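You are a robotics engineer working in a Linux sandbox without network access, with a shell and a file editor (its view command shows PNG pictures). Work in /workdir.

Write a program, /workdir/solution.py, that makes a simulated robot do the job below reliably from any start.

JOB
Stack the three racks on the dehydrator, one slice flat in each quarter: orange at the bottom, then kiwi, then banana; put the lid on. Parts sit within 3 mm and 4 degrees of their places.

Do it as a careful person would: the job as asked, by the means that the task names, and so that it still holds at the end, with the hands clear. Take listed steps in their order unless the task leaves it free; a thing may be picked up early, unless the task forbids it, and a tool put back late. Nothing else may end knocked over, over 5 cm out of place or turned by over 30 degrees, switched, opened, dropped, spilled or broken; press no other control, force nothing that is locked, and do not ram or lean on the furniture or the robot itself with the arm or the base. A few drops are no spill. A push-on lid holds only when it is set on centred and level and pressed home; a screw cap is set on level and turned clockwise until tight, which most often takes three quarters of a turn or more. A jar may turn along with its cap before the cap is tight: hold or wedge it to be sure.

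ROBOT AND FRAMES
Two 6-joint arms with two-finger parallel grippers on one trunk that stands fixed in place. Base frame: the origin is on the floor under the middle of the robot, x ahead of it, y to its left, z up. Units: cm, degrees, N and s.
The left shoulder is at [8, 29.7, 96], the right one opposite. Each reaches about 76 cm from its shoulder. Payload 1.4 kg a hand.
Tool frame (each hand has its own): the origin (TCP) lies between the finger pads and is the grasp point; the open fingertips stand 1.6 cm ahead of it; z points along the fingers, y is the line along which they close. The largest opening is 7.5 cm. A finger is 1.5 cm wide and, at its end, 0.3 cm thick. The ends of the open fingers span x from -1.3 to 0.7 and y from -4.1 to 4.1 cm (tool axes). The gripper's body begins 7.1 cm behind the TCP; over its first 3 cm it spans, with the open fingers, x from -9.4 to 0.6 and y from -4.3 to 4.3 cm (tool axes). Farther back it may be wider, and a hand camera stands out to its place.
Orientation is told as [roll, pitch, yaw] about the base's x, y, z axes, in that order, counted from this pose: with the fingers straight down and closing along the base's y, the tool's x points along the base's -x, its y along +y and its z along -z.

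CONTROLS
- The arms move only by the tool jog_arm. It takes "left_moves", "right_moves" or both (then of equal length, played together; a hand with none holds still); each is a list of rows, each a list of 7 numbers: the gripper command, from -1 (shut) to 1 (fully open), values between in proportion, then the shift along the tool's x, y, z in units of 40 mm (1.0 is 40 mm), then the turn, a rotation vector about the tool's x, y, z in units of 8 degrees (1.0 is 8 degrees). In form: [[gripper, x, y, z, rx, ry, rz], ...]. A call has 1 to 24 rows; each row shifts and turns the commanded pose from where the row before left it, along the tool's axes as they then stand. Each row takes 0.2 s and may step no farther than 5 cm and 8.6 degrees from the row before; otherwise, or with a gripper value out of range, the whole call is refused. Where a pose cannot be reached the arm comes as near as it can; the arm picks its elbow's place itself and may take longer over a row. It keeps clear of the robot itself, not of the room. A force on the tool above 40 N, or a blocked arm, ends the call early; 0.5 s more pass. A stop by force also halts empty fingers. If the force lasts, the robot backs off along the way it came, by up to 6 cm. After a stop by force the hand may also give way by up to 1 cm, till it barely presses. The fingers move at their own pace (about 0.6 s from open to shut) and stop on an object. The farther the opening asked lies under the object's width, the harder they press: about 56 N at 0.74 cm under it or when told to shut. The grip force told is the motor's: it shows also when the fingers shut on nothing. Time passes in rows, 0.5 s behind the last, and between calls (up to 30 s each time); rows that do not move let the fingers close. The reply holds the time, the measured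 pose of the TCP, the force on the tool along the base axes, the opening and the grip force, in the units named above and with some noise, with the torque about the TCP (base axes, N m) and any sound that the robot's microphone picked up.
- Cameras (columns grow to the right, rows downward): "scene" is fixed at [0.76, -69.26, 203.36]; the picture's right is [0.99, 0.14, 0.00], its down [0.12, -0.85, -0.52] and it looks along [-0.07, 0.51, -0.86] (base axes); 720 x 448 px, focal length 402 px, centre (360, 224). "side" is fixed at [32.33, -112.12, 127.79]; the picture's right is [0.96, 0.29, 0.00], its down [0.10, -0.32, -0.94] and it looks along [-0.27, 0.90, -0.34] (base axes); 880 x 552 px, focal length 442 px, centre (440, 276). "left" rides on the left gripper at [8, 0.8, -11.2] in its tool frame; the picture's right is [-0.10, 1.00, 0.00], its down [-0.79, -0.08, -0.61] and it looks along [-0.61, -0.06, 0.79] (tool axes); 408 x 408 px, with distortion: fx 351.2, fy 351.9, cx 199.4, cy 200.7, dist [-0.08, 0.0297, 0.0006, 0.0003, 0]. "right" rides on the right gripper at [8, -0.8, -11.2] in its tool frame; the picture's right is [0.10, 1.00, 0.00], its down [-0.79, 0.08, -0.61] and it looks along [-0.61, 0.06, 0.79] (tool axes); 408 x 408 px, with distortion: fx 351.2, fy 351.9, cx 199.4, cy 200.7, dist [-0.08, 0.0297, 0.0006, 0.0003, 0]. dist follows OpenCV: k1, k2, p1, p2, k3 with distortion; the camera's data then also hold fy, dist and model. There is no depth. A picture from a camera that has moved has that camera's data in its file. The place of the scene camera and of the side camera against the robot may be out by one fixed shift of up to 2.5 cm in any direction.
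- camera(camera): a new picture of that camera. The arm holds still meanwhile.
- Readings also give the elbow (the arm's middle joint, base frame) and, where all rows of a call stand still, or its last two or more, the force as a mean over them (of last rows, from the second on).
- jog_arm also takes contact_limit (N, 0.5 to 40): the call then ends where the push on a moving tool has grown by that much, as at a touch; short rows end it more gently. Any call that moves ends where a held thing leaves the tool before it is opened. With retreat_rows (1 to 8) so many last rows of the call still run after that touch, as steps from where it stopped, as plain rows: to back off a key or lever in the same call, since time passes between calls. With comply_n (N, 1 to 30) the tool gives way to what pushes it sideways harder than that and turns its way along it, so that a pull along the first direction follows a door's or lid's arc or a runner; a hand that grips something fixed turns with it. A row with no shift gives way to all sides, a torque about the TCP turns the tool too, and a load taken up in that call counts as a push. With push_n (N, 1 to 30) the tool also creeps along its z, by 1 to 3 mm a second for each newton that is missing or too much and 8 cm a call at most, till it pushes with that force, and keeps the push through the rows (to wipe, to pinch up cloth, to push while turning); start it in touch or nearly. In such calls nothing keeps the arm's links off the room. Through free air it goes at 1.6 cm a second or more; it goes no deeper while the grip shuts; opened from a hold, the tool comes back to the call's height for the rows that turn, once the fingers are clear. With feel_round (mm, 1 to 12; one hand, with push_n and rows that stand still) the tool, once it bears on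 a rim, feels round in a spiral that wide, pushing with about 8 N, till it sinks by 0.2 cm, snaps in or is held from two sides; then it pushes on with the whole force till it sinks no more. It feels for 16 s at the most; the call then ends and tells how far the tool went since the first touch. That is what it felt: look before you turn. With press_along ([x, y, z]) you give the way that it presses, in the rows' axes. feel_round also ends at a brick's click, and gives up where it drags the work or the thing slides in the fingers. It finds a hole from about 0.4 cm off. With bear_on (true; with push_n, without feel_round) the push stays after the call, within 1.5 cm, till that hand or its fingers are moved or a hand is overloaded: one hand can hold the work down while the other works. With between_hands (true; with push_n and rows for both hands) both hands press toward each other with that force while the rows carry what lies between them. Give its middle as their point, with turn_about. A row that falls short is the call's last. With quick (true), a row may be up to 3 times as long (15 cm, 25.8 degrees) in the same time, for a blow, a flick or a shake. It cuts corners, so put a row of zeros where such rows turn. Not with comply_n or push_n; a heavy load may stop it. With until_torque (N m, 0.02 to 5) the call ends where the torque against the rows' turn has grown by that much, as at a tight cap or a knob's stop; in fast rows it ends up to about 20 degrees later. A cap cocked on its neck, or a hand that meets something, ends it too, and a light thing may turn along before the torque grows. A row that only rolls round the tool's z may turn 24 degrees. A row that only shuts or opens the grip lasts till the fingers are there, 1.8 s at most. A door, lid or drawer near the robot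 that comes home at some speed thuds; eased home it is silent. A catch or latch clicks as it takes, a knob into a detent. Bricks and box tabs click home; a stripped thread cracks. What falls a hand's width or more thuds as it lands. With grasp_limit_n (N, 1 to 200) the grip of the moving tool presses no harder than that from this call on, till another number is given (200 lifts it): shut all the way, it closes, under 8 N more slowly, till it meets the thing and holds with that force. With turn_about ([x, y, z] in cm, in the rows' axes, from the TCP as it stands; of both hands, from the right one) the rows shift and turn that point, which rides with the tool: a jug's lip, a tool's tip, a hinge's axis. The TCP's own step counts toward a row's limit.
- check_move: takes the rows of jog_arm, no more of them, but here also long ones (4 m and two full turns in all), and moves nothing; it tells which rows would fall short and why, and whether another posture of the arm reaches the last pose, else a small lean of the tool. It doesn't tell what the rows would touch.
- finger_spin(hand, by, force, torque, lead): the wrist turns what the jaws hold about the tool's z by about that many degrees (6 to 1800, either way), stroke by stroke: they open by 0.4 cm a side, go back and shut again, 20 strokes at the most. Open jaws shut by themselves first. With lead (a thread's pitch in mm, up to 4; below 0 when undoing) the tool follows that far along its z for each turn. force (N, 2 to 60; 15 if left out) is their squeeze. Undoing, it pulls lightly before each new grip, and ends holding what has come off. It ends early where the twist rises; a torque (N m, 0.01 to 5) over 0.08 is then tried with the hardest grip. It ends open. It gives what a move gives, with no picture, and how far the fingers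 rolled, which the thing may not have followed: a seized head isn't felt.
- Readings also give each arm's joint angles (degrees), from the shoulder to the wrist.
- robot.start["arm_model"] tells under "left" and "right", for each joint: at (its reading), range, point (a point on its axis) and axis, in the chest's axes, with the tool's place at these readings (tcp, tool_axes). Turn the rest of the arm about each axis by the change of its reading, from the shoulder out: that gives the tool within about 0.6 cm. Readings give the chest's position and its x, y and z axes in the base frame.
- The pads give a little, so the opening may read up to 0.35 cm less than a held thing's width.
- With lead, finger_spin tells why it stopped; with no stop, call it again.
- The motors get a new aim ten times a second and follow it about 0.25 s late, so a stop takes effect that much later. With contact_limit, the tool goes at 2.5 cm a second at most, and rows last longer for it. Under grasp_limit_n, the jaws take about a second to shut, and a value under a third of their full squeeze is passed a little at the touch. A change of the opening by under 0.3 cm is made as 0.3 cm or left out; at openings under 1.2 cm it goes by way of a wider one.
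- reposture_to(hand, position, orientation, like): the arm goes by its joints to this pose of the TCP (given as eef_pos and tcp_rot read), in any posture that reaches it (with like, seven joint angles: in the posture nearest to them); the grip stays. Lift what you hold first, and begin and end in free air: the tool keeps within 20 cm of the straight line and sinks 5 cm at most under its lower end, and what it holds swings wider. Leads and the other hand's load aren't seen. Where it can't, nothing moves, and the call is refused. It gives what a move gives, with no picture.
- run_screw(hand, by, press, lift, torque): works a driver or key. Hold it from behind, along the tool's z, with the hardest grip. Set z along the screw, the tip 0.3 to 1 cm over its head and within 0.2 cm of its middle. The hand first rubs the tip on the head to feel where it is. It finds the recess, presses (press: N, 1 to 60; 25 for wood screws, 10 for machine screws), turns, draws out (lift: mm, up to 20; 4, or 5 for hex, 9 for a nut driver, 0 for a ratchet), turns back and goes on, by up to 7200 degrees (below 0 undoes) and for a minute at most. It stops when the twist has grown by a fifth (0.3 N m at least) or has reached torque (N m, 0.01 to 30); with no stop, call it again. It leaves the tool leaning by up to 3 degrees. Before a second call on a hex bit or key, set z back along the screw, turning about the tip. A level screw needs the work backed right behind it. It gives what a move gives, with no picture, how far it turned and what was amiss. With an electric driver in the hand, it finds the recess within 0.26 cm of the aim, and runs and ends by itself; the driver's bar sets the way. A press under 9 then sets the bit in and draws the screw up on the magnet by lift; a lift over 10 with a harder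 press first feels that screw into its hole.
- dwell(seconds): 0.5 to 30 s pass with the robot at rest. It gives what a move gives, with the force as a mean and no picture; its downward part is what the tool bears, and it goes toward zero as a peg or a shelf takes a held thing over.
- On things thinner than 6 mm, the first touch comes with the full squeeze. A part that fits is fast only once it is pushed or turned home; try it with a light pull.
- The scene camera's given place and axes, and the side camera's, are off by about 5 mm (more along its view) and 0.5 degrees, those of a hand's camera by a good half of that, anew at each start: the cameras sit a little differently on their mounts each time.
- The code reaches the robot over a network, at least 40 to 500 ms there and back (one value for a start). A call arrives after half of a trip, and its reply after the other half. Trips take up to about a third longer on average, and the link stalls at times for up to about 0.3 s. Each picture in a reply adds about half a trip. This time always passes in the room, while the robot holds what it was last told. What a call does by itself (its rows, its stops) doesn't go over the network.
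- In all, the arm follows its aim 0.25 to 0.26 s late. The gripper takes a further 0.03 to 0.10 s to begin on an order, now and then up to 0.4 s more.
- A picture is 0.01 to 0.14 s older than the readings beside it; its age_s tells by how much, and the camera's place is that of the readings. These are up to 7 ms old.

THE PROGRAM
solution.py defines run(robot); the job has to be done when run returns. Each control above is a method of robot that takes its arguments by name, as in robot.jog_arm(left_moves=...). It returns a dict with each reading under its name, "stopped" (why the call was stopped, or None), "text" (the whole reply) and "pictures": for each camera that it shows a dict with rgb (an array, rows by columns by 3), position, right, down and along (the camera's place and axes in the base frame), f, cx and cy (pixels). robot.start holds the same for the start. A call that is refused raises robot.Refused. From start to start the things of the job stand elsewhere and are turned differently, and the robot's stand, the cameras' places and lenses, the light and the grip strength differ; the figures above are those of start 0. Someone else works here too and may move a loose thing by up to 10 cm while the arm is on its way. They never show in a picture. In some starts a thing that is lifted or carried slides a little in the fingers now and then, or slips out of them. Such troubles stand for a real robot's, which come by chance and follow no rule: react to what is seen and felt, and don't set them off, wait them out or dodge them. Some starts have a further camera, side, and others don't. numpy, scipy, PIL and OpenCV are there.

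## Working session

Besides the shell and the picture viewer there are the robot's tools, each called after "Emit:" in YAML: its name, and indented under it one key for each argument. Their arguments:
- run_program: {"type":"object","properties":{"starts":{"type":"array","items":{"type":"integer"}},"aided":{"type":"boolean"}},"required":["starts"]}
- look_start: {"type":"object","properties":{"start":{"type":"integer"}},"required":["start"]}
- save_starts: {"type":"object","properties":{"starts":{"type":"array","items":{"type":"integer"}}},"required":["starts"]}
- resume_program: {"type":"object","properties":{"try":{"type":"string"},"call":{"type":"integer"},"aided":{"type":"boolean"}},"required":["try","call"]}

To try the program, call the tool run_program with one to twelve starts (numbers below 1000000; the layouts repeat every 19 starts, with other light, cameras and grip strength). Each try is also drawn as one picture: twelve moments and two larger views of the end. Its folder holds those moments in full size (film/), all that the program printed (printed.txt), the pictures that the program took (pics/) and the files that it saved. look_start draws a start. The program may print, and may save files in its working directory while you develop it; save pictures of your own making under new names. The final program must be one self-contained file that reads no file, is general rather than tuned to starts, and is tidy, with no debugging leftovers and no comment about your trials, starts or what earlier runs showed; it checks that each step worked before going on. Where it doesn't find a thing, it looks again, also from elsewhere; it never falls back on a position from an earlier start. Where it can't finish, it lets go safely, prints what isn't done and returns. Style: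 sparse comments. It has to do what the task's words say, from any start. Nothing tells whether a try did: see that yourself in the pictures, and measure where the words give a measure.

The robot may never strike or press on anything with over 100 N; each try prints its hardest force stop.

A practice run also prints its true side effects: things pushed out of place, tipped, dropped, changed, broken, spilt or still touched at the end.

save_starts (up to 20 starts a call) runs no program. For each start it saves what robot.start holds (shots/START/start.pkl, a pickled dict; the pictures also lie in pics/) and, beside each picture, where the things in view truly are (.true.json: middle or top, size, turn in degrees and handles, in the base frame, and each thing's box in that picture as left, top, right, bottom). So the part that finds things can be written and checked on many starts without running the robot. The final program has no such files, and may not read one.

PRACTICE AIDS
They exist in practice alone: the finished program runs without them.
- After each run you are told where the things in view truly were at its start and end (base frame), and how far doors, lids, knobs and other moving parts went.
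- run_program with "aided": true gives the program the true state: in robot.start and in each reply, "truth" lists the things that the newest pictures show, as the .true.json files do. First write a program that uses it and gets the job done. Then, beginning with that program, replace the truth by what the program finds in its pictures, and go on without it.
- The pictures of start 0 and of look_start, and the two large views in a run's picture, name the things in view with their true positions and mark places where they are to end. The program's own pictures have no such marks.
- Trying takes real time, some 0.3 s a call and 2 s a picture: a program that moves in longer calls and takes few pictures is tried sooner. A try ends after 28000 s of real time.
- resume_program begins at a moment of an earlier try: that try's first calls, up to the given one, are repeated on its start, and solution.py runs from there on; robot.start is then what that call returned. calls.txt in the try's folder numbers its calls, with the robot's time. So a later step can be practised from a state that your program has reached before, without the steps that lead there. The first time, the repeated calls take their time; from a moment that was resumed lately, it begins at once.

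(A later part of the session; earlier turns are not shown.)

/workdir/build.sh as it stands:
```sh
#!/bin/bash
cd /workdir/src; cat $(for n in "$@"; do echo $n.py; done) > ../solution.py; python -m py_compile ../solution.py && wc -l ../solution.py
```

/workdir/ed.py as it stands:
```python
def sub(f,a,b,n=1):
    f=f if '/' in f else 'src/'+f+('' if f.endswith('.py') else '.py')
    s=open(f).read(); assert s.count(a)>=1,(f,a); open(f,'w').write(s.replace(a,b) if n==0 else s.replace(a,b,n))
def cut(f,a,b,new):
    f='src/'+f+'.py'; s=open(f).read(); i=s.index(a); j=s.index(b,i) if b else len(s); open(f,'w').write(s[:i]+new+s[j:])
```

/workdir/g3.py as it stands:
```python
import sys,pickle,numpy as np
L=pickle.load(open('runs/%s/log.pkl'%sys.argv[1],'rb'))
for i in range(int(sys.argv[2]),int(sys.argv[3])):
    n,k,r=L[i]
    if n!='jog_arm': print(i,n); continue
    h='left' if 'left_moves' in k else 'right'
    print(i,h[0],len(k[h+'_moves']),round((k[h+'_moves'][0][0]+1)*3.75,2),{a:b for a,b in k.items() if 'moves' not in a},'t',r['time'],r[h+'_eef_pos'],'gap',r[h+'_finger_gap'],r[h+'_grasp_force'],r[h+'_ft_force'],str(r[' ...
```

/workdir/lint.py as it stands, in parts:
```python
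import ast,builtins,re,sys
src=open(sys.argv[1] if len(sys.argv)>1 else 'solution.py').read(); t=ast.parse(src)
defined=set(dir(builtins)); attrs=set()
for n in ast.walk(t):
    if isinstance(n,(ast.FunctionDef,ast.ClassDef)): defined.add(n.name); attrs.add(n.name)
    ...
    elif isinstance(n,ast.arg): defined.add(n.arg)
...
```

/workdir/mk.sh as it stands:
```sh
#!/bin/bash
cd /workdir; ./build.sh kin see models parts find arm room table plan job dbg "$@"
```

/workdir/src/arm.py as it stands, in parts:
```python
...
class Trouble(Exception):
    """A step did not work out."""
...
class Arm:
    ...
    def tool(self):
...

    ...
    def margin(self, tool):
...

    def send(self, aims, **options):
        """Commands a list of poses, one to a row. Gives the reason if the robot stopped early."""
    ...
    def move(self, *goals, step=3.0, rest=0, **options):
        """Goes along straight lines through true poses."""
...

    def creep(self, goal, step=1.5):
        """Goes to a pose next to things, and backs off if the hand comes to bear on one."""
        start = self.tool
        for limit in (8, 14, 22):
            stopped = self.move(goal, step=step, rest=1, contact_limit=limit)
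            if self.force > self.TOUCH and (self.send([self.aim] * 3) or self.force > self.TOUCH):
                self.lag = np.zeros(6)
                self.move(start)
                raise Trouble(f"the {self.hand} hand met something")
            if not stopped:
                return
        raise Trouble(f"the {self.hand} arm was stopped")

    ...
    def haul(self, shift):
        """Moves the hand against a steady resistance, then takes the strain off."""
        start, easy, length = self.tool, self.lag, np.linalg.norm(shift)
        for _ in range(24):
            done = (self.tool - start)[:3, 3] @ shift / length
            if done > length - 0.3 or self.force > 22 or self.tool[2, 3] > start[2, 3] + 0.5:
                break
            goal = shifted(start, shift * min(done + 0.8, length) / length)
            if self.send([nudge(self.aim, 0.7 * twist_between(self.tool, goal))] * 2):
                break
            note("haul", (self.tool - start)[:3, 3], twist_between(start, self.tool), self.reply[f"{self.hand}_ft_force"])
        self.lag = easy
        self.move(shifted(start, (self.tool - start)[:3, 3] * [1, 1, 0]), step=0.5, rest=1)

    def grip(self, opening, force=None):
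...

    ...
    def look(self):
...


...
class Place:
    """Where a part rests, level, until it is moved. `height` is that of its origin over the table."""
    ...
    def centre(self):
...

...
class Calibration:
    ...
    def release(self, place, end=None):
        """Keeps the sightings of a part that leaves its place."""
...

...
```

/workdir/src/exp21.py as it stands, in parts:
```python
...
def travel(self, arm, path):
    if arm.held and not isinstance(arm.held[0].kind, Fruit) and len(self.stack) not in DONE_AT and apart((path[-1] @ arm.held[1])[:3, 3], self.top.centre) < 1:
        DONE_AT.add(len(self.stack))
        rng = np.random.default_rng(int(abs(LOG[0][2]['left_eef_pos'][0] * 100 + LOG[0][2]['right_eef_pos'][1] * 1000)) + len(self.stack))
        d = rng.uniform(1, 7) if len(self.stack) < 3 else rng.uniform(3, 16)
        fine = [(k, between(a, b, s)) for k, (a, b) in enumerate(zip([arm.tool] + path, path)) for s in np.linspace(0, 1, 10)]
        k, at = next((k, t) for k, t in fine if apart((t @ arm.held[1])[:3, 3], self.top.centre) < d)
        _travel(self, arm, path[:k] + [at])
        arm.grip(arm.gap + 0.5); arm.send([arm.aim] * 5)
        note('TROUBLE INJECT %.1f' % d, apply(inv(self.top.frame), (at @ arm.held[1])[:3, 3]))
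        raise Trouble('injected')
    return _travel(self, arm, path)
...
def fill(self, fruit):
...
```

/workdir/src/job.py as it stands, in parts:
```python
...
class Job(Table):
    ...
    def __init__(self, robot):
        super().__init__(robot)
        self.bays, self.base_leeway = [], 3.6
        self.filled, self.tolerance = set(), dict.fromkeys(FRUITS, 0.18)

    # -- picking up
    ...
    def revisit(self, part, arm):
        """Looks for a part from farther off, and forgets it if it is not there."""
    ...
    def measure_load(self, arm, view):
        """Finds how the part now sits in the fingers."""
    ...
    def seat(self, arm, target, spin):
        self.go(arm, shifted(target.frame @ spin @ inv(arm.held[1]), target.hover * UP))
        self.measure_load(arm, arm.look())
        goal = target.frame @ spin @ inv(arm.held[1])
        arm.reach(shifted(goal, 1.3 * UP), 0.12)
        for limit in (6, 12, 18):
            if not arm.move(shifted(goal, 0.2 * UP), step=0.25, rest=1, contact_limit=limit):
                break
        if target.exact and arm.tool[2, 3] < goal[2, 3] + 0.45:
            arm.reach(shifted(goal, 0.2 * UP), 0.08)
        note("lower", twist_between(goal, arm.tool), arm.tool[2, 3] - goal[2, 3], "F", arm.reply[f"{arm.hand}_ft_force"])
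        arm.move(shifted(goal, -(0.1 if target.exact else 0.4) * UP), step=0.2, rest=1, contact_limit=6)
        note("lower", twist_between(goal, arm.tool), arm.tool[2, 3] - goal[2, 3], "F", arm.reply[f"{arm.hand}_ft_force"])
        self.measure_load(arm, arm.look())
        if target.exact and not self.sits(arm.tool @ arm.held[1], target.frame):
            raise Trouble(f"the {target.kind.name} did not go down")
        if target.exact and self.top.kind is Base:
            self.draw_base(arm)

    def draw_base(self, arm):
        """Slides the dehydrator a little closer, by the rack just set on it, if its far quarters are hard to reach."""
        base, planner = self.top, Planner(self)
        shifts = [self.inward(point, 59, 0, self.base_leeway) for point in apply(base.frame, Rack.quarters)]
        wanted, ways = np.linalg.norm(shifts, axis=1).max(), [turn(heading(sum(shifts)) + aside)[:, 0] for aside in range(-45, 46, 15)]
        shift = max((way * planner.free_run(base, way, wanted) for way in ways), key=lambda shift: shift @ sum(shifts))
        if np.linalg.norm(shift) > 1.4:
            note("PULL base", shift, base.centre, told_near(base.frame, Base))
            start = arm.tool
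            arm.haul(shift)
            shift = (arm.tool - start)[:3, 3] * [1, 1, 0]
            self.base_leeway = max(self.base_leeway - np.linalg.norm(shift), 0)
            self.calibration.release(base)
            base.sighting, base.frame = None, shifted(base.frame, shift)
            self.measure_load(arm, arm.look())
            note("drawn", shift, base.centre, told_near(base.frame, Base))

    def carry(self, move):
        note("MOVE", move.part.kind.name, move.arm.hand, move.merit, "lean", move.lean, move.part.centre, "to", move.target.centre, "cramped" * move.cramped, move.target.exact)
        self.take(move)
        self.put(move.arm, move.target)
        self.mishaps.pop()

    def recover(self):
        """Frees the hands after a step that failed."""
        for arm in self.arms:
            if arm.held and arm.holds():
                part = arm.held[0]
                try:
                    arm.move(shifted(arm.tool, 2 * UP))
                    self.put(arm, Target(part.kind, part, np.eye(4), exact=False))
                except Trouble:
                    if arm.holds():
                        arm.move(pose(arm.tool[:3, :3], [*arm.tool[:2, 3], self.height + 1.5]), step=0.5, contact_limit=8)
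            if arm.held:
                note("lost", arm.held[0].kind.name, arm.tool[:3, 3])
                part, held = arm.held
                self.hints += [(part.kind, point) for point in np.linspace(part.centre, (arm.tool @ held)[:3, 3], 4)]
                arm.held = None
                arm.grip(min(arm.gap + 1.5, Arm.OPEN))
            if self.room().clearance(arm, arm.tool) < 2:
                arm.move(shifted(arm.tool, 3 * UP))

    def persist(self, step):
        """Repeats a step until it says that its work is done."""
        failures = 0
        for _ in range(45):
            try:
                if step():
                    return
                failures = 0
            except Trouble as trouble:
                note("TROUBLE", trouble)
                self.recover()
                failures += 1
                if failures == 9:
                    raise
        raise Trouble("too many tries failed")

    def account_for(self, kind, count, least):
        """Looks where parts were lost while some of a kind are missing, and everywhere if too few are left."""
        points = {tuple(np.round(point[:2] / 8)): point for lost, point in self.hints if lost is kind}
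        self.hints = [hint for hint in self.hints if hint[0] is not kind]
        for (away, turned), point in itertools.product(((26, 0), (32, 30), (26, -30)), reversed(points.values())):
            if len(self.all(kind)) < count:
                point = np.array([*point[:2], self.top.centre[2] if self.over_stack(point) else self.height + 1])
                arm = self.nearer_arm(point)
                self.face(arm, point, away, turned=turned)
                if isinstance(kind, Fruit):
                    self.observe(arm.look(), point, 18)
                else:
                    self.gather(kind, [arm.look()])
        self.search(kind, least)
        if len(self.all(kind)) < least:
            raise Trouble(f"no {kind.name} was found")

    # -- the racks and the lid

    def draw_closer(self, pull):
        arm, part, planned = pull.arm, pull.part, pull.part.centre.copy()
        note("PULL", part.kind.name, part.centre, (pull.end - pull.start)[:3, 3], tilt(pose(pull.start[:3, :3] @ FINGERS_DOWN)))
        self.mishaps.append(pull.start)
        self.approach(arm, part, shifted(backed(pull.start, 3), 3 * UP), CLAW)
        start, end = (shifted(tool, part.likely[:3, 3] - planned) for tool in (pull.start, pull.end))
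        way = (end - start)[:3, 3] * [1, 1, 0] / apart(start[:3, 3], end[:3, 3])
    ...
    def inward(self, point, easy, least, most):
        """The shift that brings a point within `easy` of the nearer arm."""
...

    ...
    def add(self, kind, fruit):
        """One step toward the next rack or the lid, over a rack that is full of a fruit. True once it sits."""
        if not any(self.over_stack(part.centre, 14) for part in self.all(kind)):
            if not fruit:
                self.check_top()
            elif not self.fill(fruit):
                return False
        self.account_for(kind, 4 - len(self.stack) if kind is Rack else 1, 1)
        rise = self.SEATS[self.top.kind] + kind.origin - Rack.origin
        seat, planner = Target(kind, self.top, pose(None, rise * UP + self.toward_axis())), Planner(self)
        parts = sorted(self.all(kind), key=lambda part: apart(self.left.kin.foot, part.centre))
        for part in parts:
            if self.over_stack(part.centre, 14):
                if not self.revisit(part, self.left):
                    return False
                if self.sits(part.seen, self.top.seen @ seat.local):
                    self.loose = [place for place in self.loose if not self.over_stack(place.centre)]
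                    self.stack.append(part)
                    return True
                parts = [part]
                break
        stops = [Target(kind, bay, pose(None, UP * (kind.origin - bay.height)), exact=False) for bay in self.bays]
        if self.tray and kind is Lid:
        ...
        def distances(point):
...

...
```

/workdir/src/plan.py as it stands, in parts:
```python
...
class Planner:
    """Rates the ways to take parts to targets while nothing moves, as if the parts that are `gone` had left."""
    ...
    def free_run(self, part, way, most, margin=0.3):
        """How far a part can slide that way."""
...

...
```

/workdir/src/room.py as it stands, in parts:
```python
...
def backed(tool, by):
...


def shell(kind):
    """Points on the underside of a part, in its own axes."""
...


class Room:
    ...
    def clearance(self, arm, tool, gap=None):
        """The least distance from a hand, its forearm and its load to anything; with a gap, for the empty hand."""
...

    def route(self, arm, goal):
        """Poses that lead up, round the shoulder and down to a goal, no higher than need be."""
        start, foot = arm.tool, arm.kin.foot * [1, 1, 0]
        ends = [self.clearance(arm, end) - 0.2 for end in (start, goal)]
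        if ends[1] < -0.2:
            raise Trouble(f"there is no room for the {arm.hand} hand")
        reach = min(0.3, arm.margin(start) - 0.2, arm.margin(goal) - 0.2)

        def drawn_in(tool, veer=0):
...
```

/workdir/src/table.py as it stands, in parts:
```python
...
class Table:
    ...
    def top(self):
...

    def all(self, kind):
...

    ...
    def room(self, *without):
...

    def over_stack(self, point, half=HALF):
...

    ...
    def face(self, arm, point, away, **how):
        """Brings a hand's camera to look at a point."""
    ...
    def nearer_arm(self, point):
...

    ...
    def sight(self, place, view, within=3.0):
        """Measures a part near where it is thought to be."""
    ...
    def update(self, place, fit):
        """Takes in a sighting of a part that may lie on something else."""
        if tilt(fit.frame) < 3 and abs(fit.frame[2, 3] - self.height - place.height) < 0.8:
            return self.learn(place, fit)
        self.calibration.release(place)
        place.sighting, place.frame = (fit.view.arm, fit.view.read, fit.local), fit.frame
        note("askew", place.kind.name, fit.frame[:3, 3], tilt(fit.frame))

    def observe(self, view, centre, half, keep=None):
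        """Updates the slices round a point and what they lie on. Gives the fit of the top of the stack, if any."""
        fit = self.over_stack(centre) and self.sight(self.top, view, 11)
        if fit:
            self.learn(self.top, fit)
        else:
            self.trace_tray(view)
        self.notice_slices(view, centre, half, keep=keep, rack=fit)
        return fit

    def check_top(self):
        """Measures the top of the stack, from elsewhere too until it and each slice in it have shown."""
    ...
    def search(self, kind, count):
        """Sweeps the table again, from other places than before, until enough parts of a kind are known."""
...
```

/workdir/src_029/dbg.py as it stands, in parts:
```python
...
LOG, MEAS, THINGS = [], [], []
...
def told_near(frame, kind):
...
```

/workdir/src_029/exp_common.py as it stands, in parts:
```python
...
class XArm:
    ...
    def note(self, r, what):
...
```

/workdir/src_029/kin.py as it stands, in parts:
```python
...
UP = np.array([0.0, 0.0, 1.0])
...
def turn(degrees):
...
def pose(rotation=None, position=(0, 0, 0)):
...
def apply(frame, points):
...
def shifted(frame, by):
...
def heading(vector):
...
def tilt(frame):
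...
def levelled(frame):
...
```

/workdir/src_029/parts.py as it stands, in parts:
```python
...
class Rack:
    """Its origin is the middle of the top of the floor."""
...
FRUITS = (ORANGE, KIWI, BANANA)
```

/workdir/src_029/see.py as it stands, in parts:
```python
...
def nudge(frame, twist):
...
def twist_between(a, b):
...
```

```bash
cd /workdir && grep -h -E "haul|drawn|PULL base" runs/028_start31/notes.txt runs/027_start12/notes.txt | cut -c1-130 | head -40; ls runs/030_start3/ck*.pkl | tr '\n' ' ' | sed 's/runs.030_start3.//g'; python3 g3.py 030_start3 168 183 | cut -c1-130
```

```text
[78 162 p28] PULL base [-3.46 -0.5   0.  ] [57.99  2.58 80.93] T[56.8, 2.7, 78.2] 87 t0
[79 164 p28] haul [-0.18 -0.09  0.13] [ 0.3 -1.7 -1.6 -0.3 -0.8  0.2] [2.7, -0.4, 1.1]
[80 165 p28] haul [-0.28 -0.16  0.22] [ 0.3 -2.8 -2.6 -0.3 -1.3  0.6] [1.0, 1.4, -0.6]
[81 166 p28] haul [-0.37 -0.18  0.31] [ 0.4 -3.5 -3.7 -0.5 -1.5  0.7] [6.8, -0.5, 0.7]
[82 167 p28] haul [-0.44 -0.21  0.3 ] [ 0.9 -4.2 -3.8 -0.9 -1.4  0.6] [3.3, 1.3, -0.5]
[83 168 p28] haul [-0.53 -0.17  0.28] [ 1.8 -4.3 -4.1 -0.9 -1.6  0.5] [8.1, -0.3, 1.8]
[84 169 p28] haul [-0.78 -0.18  0.26] [ 3.7 -5.7 -5.  -1.  -1.  -0. ] [3.0, 4.0, -1.4]
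[85 170 p28] haul [-0.97 -0.15  0.28] [ 5.1 -6.5 -6.  -0.8 -1.  -0.2] [4.9, 1.5, -0.1]
[86 171 p28] haul [-1.13 -0.15  0.22] [ 6.5 -7.4 -6.  -1.  -1.2 -0.3] [9.2, 1.5, 2.2]
[87 172 p28] haul [-2.07 -0.19 -0.08] [ 14.7 -12.8  -7.1  -0.1   0.8  -0.1] [3.9, 1.7, -0.4]
[88 174 p28] haul [-2.47 -0.22 -0.08] [ 17.5 -15.3  -8.7  -0.    0.1  -0.3] [9.5, 0.5, 0.8]
[89 175 p28] haul [-3.05 -0.32 -0.05] [ 21.2 -19.3 -11.   -0.1   0.4  -0. ] [7.9, 1.1, 0.3]
[90 176 p28] haul [-3.6  -0.38 -0.06] [ 25.  -22.7 -12.9   0.1   0.6   0.1] [8.3, 0.7, -0.7]
[92 178 p29] drawn [-3.27 -0.32  0.  ] [54.72  2.26 80.93] T[53.9, 2.5, 78.2] 87 t0
[88 153 p30] PULL base [-3.46 -0.52  0.  ] [57.97  2.63 81.34] T[56.8, 2.7, 78.2] 87 t0
[89 154 p30] haul [-0.19 -0.08  0.01] [ 1.  -1.7 -0.6 -0.  -0.6  0.1] [3.2, 0.4, 1.3]
[90 155 p30] haul [-0.29 -0.18  0.17] [ 0.5 -3.1 -2.2 -0.3 -1.5  0.5] [4.4, -0.6, 0.6]
[91 156 p30] haul [-0.33 -0.27  0.31] [-0.3 -4.1 -3.4 -0.6 -1.5  0.5] [1.6, 0.4, -1.7]
[92 157 p30] haul [-0.42 -0.28  0.35] [ 0.1 -4.6 -4.1 -0.7 -1.5  0.5] [4.4, 0.5, 0.2]
[93 158 p30] haul [-0.47 -0.26  0.3 ] [ 0.8 -4.7 -3.8 -0.7 -1.7  0.5] [7.1, -1.2, 0.2]
[94 159 p30] haul [-0.65 -0.26  0.28] [ 2.2 -5.7 -4.4 -0.8 -1.1  0.3] [5.6, 0.6, -0.2]
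[95 160 p30] haul [-0.86 -0.22  0.25] [ 4.1 -6.5 -5.1 -0.9 -1.3 -0. ] [3.1, 1.2, -1.1]
[96 161 p30] haul [-1.22 -0.21  0.2 ] [ 7.1 -8.4 -6.1 -0.6 -0.5 -0.3] [4.9, 0.3, -0.3]
[97 162 p30] haul [-1.73 -0.19 -0.03] [ 12.  -11.   -6.2  -0.2  -0.4  -0.2] [9.0, -1.3, 0.3]
[98 163 p30] haul [-2.43 -0.18 -0.07] [ 17.4 -14.7  -8.7  -0.1   0.1  -0.3] [8.9, -0.2, -0.2]
[99 164 p30] haul [-3.05 -0.24  0.01] [ 21.3 -18.6 -11.7  -0.2   0.4  -0. ] [9.8, -1.0, -1.3]
[100 165 p30] haul [-3.34 -0.3  -0.05] [ 23.5 -20.6 -12.2  -0.4   0.7   0.1] [6.5, 2.6, 0.0]
[102 167 p31] drawn [-3.01 -0.22  0.  ] [54.96  2.4  81.34] T[54.2, 2.6, 78.2] 87 t0
[465 795 p99] drawn [-15.99   1.41  -0.  ]
ck0.pkl ck106.pkl ck162.pkl ck164.pkl ck183.pkl ck193.pkl ck230.pkl ck266.pkl ck302.pkl ck338.pkl ck374.pkl ck411.pkl ck72.pkl ck90.pkl ck98.pkl 168 camera
169 l 4 5.5 {'contact_limit': 8} t 314.4 [70.71, 35.36, 78.91] gap 5.51 0.1 [-3.5, 0.3, 2.8] None
170 l 2 5.5 {'contact_limit': 8} t 315.5 [70.85, 35.11, 78.78] gap 5.51 0.0 [0.1, 1.4, 5.6] None
171 l 2 5.5 {'contact_limit': 8} t 316.6 [70.83, 35.04, 78.7] gap 5.51 0.5 [-0.7, 1.1, 8.0] None
172 l 2 5.5 {'contact_limit': 8} t 317.7 [70.78, 34.99, 78.67] gap 5.51 0.0 [-3.0, 1.9, 6.1] None
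173 l 2 5.5 {'contact_limit': 8} t 318.7 [70.73, 34.9, 78.64] gap 5.48 0.0 [0.5, 1.9, 6.8] None
174 l 2 5.5 {'contact_limit': 8} t 319.7 [70.72, 34.79, 78.63] gap 5.48 0.0 [0.3, 3.4, 8.6] None
175 l 3 5.5 {} t 321.0 [70.72, 34.79, 78.63] gap 5.48 0.0 [0.6, 2.6, 8.3] None
176 l 5 5.5 {'contact_limit': 8} t 322.3 [71.64, 34.55, 78.82] gap 5.51 0.0 [-0.3, 1.3, 2.5] stopped in row 4 (left hand): the for
177 l 4 5.5 {'contact_limit': 14} t 323.9 [73.01, 34.52, 78.32] gap 5.51 0.1 [-0.5, 0.8, 3.2] None
178 l 2 5.5 {'contact_limit': 8} t 324.9 [73.05, 34.52, 78.33] gap 5.51 0.0 [-2.1, 2.1, 5.6] None
179 l 2 5.5 {'contact_limit': 8} t 325.9 [73.05, 34.56, 78.35] gap 5.51 0.0 [-1.3, 0.5, 6.2] None
180 l 2 5.5 {'contact_limit': 8} t 326.9 [73.05, 34.64, 78.32] gap 5.51 0.1 [-0.3, -0.1, 6.9] None
181 l 2 5.5 {'contact_limit': 8} t 328.0 [72.97, 34.57, 78.32] gap 5.51 0.8 [-1.6, -0.7, 5.0] None
182 l 2 5.5 {'contact_limit': 8} t 329.0 [73.03, 34.65, 78.38] gap 5.51 1.0 [-0.8, 0.6, 5.9] None
```

```bash
cd /workdir && cat > e7.py <<'E'
from ed import *
cut('arm','        for _ in range(24):\n            done =','            note("haul"','''        for _ in range(60):
            moved = (self.tool - start)[:3, 3]
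            done = moved @ shift / length
            if done > length - 0.3 or self.force > 22 or moved[2] > 0.6:
                break
            # The soft arm rides up as it pulls, so it pulls on only while it is low.
            goal = shifted(start, shift * min(done + np.clip(0.6 - 2 * moved[2], 0, 0.6), length) / length)
            if self.send([nudge(self.aim, 0.8 * twist_between(self.tool, goal))] * 2):
                break
''')
cut('job','        if target.exact and self.top.kind is Base:','    def carry(self','''        if target.exact and self.top.kind is Base:
            self.draw_base(arm)

    def draw_base(self, arm):
        """Slides the dehydrator closer, by the rack just set on it, no farther than its far quarters call for."""
        base = self.top
        for _ in range(3):
            shifts = [self.inward(point, 59.7, 0, 12) for point in apply(base.frame, Rack.quarters)]
            wanted = max(shifts, key=np.linalg.norm)
            ways = [turn(heading(sum(shifts)) + aside)[:, 0] for aside in range(-45, 46, 5)]
            shift = max((way * Planner(self).free_run(base, way, np.linalg.norm(wanted) + 0.2) for way in ways),
                        key=lambda shift: shift @ sum(shifts))
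            if np.linalg.norm(shift) < 0.9:
                return
            note("PULL base", shift, base.centre, told_near(base.frame, Base))
            start = arm.tool
            arm.haul(shift)
            self.calibration.release(base)
            base.sighting, base.frame = None, shifted(base.frame, (arm.tool - start)[:3, 3] * [1, 1, 0])
            self.measure_load(arm, arm.look())
            note("drawn", base.centre, told_near(base.frame, Base))

''')
sub('job','''        self.bays, self.base_leeway = [], 3.6
        self.filled, self.tolerance = set(), dict.fromkeys(FRUITS, 0.18)
''','''        self.bays, self.filled, self.tolerance = [], set(), dict.fromkeys(FRUITS, 0.18)
''')
cut('job','''            if arm.held:
                note("lost"''','    def persist(','''            if arm.held:
                note("lost", arm.held[0].kind.name, arm.tool[:3, 3])
                self.lose(arm)
            for _ in range(3):
                if self.room().clearance(arm, arm.tool) < 2:
                    arm.move(self.room().raised(arm, 2.5))

    def lose(self, arm):
        """Notes where a part may have fallen; a large one counts as lying right below until it has been looked for."""
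        part, frame = arm.held[0], levelled(arm.tool @ arm.held[1])
        self.hints += [(part.kind, point) for point in np.linspace(part.centre, frame[:3, 3], 4)]
        arm.held = None
        arm.grip(arm.gap + 1.5)
        if not isinstance(part.kind, Fruit):
            while self.room().distances(apply(frame, shell(part.kind)) + 0.8 * UP).min() > 1:
                frame = shifted(frame, -0.2 * UP)
            self.loose.append(Place(part.kind, frame))

''')
cut('job','    def account_for(self','    # -- the racks and the lid','''    def account_for(self, kind, count, least):
        """Looks where parts were lost while some of a kind are missing, and everywhere if too few are left."""
        for part in self.all(kind):
            if not part.sighting and not isinstance(kind, Fruit):
                self.revisit(part, self.nearer_arm(part.centre))
        points = {tuple(np.round(point[:2] / 8)): point for lost, point in self.hints if lost is kind}
        self.hints = [hint for hint in self.hints if hint[0] is not kind]
        for (away, turned), point in itertools.product(((26, 0), (32, 30), (26, -30)), reversed(points.values())):
            if len(self.all(kind)) < count:
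                point = np.array([*point[:2], self.top.centre[2] if self.over_stack(point) else self.height + 1])
                arm = self.nearer_arm(point)
                self.face(arm, point, away, turned=turned)
                if isinstance(kind, Fruit):
                    self.observe(arm.look(), point, 18)
                else:
                    self.find_fallen(kind, arm.look(), point)
        self.search(kind, least)
        if len(self.all(kind)) < least:
            raise Trouble(f"no {kind.name} was found")

''')
sub('job','''        if not any(self.over_stack(part.centre, 14) for part in self.all(kind)):
            if not fruit:
                self.check_top()
            elif not self.fill(fruit):
                return False
        self.account_for(kind, 4 - len(self.stack) if kind is Rack else 1, 1)
''','''        count = 4 - len(self.stack) if kind is Rack else 1
        self.account_for(kind, count, 0)
        if not any(self.over_stack(part.centre, 14) for part in self.all(kind)):
            if not fruit:
                self.check_top()
            elif not self.fill(fruit):
                return False
        self.account_for(kind, count, 1)
''')
sub('job','''            if self.over_stack(part.centre, 14):
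                if not self.revisit''','''            if self.over_stack(part.centre, 14):
                part.height = seat.place().height
                if not self.revisit''')
sub('table','''        if tilt(fit.frame) < 3 and abs(fit.frame[2, 3] - self.height - place.height) < 0.8:''',
'''        if tilt(fit.frame) < 3 and -0.8 < fit.frame[2, 3] - self.height - place.height < 0.5:''')
sub('table','''    def observe(self, view''','''    def find_fallen(self, kind, view, point):
        """Looks round a point for a part that lies on the table or on anything else."""
        for height in (0, 2, 4.5, self.top.height + self.top.kind.top):
            place = Place(kind, pose(None, [*point[:2], self.height + height + kind.origin]))
            fit = self.sight(place, view, 15)
            if fit:
                self.loose.append(place)
                return self.update(place, fit)

    def observe(self, view''')
sub('room','''    def route(self, arm, goal):''','''    def raised(self, arm, by):
        """The hand's pose some way up, and drawn back as far as its reach calls for."""
        tools = [backed(shifted(arm.tool, (by - back / 2) * UP), back) for back in np.linspace(0, by, 4)]
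        return next((tool for tool in tools if arm.margin(tool) > 0), tools[-1])

    def route(self, arm, goal):''')
E
python3 e7.py; python3 - <<'E'
from ed import *
sub('room','''    def raised(self, arm, by):
        """The hand's pose some way up, and drawn back as far as its reach calls for."""
        tools = [backed(shifted(arm.tool, (by - back / 2) * UP), back) for back in np.linspace(0, by, 4)]
        return next((tool for tool in tools if arm.margin(tool) > 0), tools[-1])

''','')
sub('job','arm.move(self.room().raised(arm, 2.5))','arm.rise(2.5)')
sub('arm','''    def creep(self''','''    def rise(self, by):
        """Goes up, and back along the fingers as far as the arm's reach calls for."""
        tools = [shifted(self.tool, by * UP - back * self.tool[:3, 2]) for back in np.linspace(0, by, 4)]
        self.move(next((tool for tool in tools if self.margin(tool) > 0), tools[-1]))

    def creep(self''')
E
cat > src/exp22.py <<'E'

RESUME='/workdir/runs/030_start3/ck72.pkl'
def EXP(job):
    job.persist(functools.partial(job.add, Rack, None))
E
./mk.sh exp22 && python3 lint.py
```

```text
2340 ../solution.py
undefined set()
attrs {('kind', 'astype')}
unused ['__getattr__', 'persistent_id', 'persistent_load']
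```

Emit:
resume_program:
  try: "030_start3"
  call: 72
  aided: true

```text
start 3: the program ran to its end; ended at 230 s after 67 calls; force stops 0; side effects: none; picture: runs/031_start3/film.png
truly, at the start (base frame, cm): dehydrator base middle [55.7, 9.7, 78.2], turned 179.0 degrees; drying rack middle [48.6, 34.1, 76.0], turned -99.0 degrees; orange slice middle [56.1, -8.2, 75.0], turned 90.0 degrees; orange slice middle [56.1, -15.6, 75.0], turned 140.0 degrees; orange slice middle [56.1, -23.0, 75.0], turned -170.0 degrees; orange slice middle [56.1, -30.4, 75.0], turned -120.0 degrees; drying rack middle [72.0, 34.9, 76.0], turned 167.0 degrees; kiwi slice middle [49.1, -8.2, 75.0], turned 90.0 degrees; kiwi slice middle [49.1, -15.6, 75.0], turned 140.0 degrees; kiwi slice middle [49.1, -23.0, 75.0], turned -170.0 degrees; kiwi slice middle [49.1, -30.4, 75.0], turned -120.0 degrees; drying rack middle [53.5, 60.7, 76.0], turned 144.0 degrees; banana slice middle [43.1, -8.2, 75.1], turned 90.0 degrees; banana slice middle [43.1, -15.6, 75.1], turned 140.0 degrees; banana slice middle [43.1, -23.0, 75.1], turned -170.0 degrees; banana slice middle [41.0, -31.9, 75.1], turned 151.0 degrees
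truly, at the end (base frame, cm): dehydrator base middle [57.6, 11.4, 78.2], turned 177.0 degrees; drying rack middle [48.6, 34.1, 76.0], turned -99.0 degrees; orange slice middle [56.1, -8.2, 75.0], turned 90.0 degrees; orange slice middle [56.1, -15.6, 75.0], turned 140.0 degrees; orange slice middle [56.1, -23.0, 75.0], turned -170.0 degrees; orange slice middle [56.1, -30.4, 75.0], turned -120.0 degrees; drying rack middle [72.0, 34.9, 76.0], turned 167.0 degrees; kiwi slice middle [49.1, -8.2, 75.0], turned 90.0 degrees; kiwi slice middle [49.1, -15.6, 75.0], turned 140.0 degrees; kiwi slice middle [49.1, -23.0, 75.0], turned -170.0 degrees; kiwi slice middle [49.1, -30.4, 75.0], turned -120.0 degrees; drying rack middle [57.5, 11.5, 83.8], turned 87.0 degrees; banana slice middle [43.1, -8.2, 75.1], turned 90.0 degrees; banana slice middle [43.1, -15.6, 75.1], turned 140.0 degrees; banana slice middle [43.1, -23.0, 75.1], turned -170.0 degrees; banana slice middle [41.0, -31.9, 75.1], turned 151.0 degrees
```

```bash
cd /workdir && cat runs/031_start3/notes.txt | cut -c1-130 | awk '!/haul/ || NR%3==0'; cat runs/031_start3/printed.txt | head
```

```text
[0 0 p-1] ck
[4 147 p0] MOVE rack left 5.65 lean 36 [53.53 60.65 74.05] to [63.76  8.98 81.85]  True
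[6 154 p1] seen rack [ 0.3 -0.4  0.7 -0.  -0.1 -0. ] err[ 1. -1. -3.] t0
[10 160 p1] at grasp [ 1.3 -0.  -0.4  0.   0.4 -0.1] lag [ 1.7  0.7  2.  -0.2  0.  -0.4] F [-0.9, -0.5, 1.1]
[16 171 p2] load 0.99 544 [-0.4  0.2  0.8 -0.  -0.1 -0.2] err[-2. -4. -1.] t1 27.50
[21 178 p2] lower [-1.9 -0.3 -1.1  0.1 -0.3  0.1] 0.20 F [1.7, 0.0, 1.5]
[22 179 p2] lower [-1.6 -0.1 -0.8  0.  -0.3  0. ] 0.16 F [-0.9, -0.8, 2.9]
[23 179 p3] load 0.98 538 [-0.  -0.   0.  -0.1  0.   0. ] err[-3. -4. -2.] t0 27.70
[23 179 p3] sits [ 0.07 -0.06  0.16] [0.2  0.12 0.13 0.21] T[64.1, 9.3, 83.8] 89 t0 T[64.0, 9.3, 78.2] 89 t0
[23 179 p3] PULL base [-7.07  2.5   0.  ] [63.76  8.99 80.98] T[64.0, 9.3, 78.2] 89 t0
[25 181 p3] haul [-0.22  0.08  0.06] [ 1.5 -0.5 -1.9 -0.1 -0.9  0.1] [4.4, -1.1, 0.0]
[28 184 p3] haul [-0.28  0.15  0.27] [ 1.  -0.2 -4.1 -0.1 -0.5  0.1] [3.8, -1.3, 0.4]
[31 188 p3] haul [-0.32  0.23  0.12] [ 2.4  0.3 -3.3 -0.3 -1.3  0.1] [6.8, -3.5, 0.3]
[34 191 p3] haul [-0.55  0.09  0.1 ] [ 3.6 -2.1 -3.9 -0.  -0.5  0.2] [8.1, -4.5, 2.2]
[37 194 p3] haul [-0.98  0.4   0.15] [ 7.5 -1.7 -7.4  0.  -0.1 -0.1] [2.9, -1.0, -0.1]
[40 197 p3] haul [-1.14  0.35  0.15] [ 8.4 -3.  -8.  -0.2 -0.9  0.1] [9.3, -5.4, 1.1]
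[43 200 p3] haul [-2.59  0.95 -0.15] [ 22.6  -5.4 -14.9   0.1   0.7  -0.1] [7.6, -1.7, 0.8]
[46 203 p3] haul [-3.82  1.31  0.18] [ 30.6  -8.7 -24.9  -0.1  -0.1   0.2] [8.0, -3.5, 0.2]
[49 206 p3] haul [-3.95  1.44  0.07] [ 32.7  -8.3 -25.1  -0.1  -0.8   0. ] [9.4, -2.7, 0.9]
[52 210 p3] haul [-5.47  1.97  0.15] [ 44.9 -11.7 -35.1   0.1  -0.   -0.1] [8.4, -3.2, -0.2]
[55 213 p3] haul [-6.04  2.1   0.04] [ 49.9 -13.6 -37.5  -0.1   0.   -0. ] [7.7, -2.5, 0.3]
[59 217 p4] load 1.00 558 [ 1.8 -1.   0.4  0.3  0.3 -1.2] err[-2. -2. -2.] t0 27.70
[59 217 p4] drawn [57.04 11.44 80.98] T[57.6, 11.4, 78.2] 87 t0
[61 220 p4] ck
[65 223 p6] sits [ 0.14 -0.39  0.06] [0.08 0.07 0.04 0.06] T[57.5, 11.5, 83.8] 87 t0 T[57.6, 11.4, 78.2] 87 t0
[65 223 p6] DONE
```

```bash
cd /workdir && python3 - <<'E'
from ed import *
sub('exp21','''        d = rng.uniform(1, 7) if len(self.stack) < 3 else rng.uniform(3, 16)''','''        last = int(abs(LOG[0][2]['left_eef_pos'][0] * 100)) % 5 + 1
        d = rng.uniform(1, 7.5) if len(self.stack) < last else rng.uniform(9, 17)''')
E
./mk.sh exp21
```

```text
2355 ../solution.py
```

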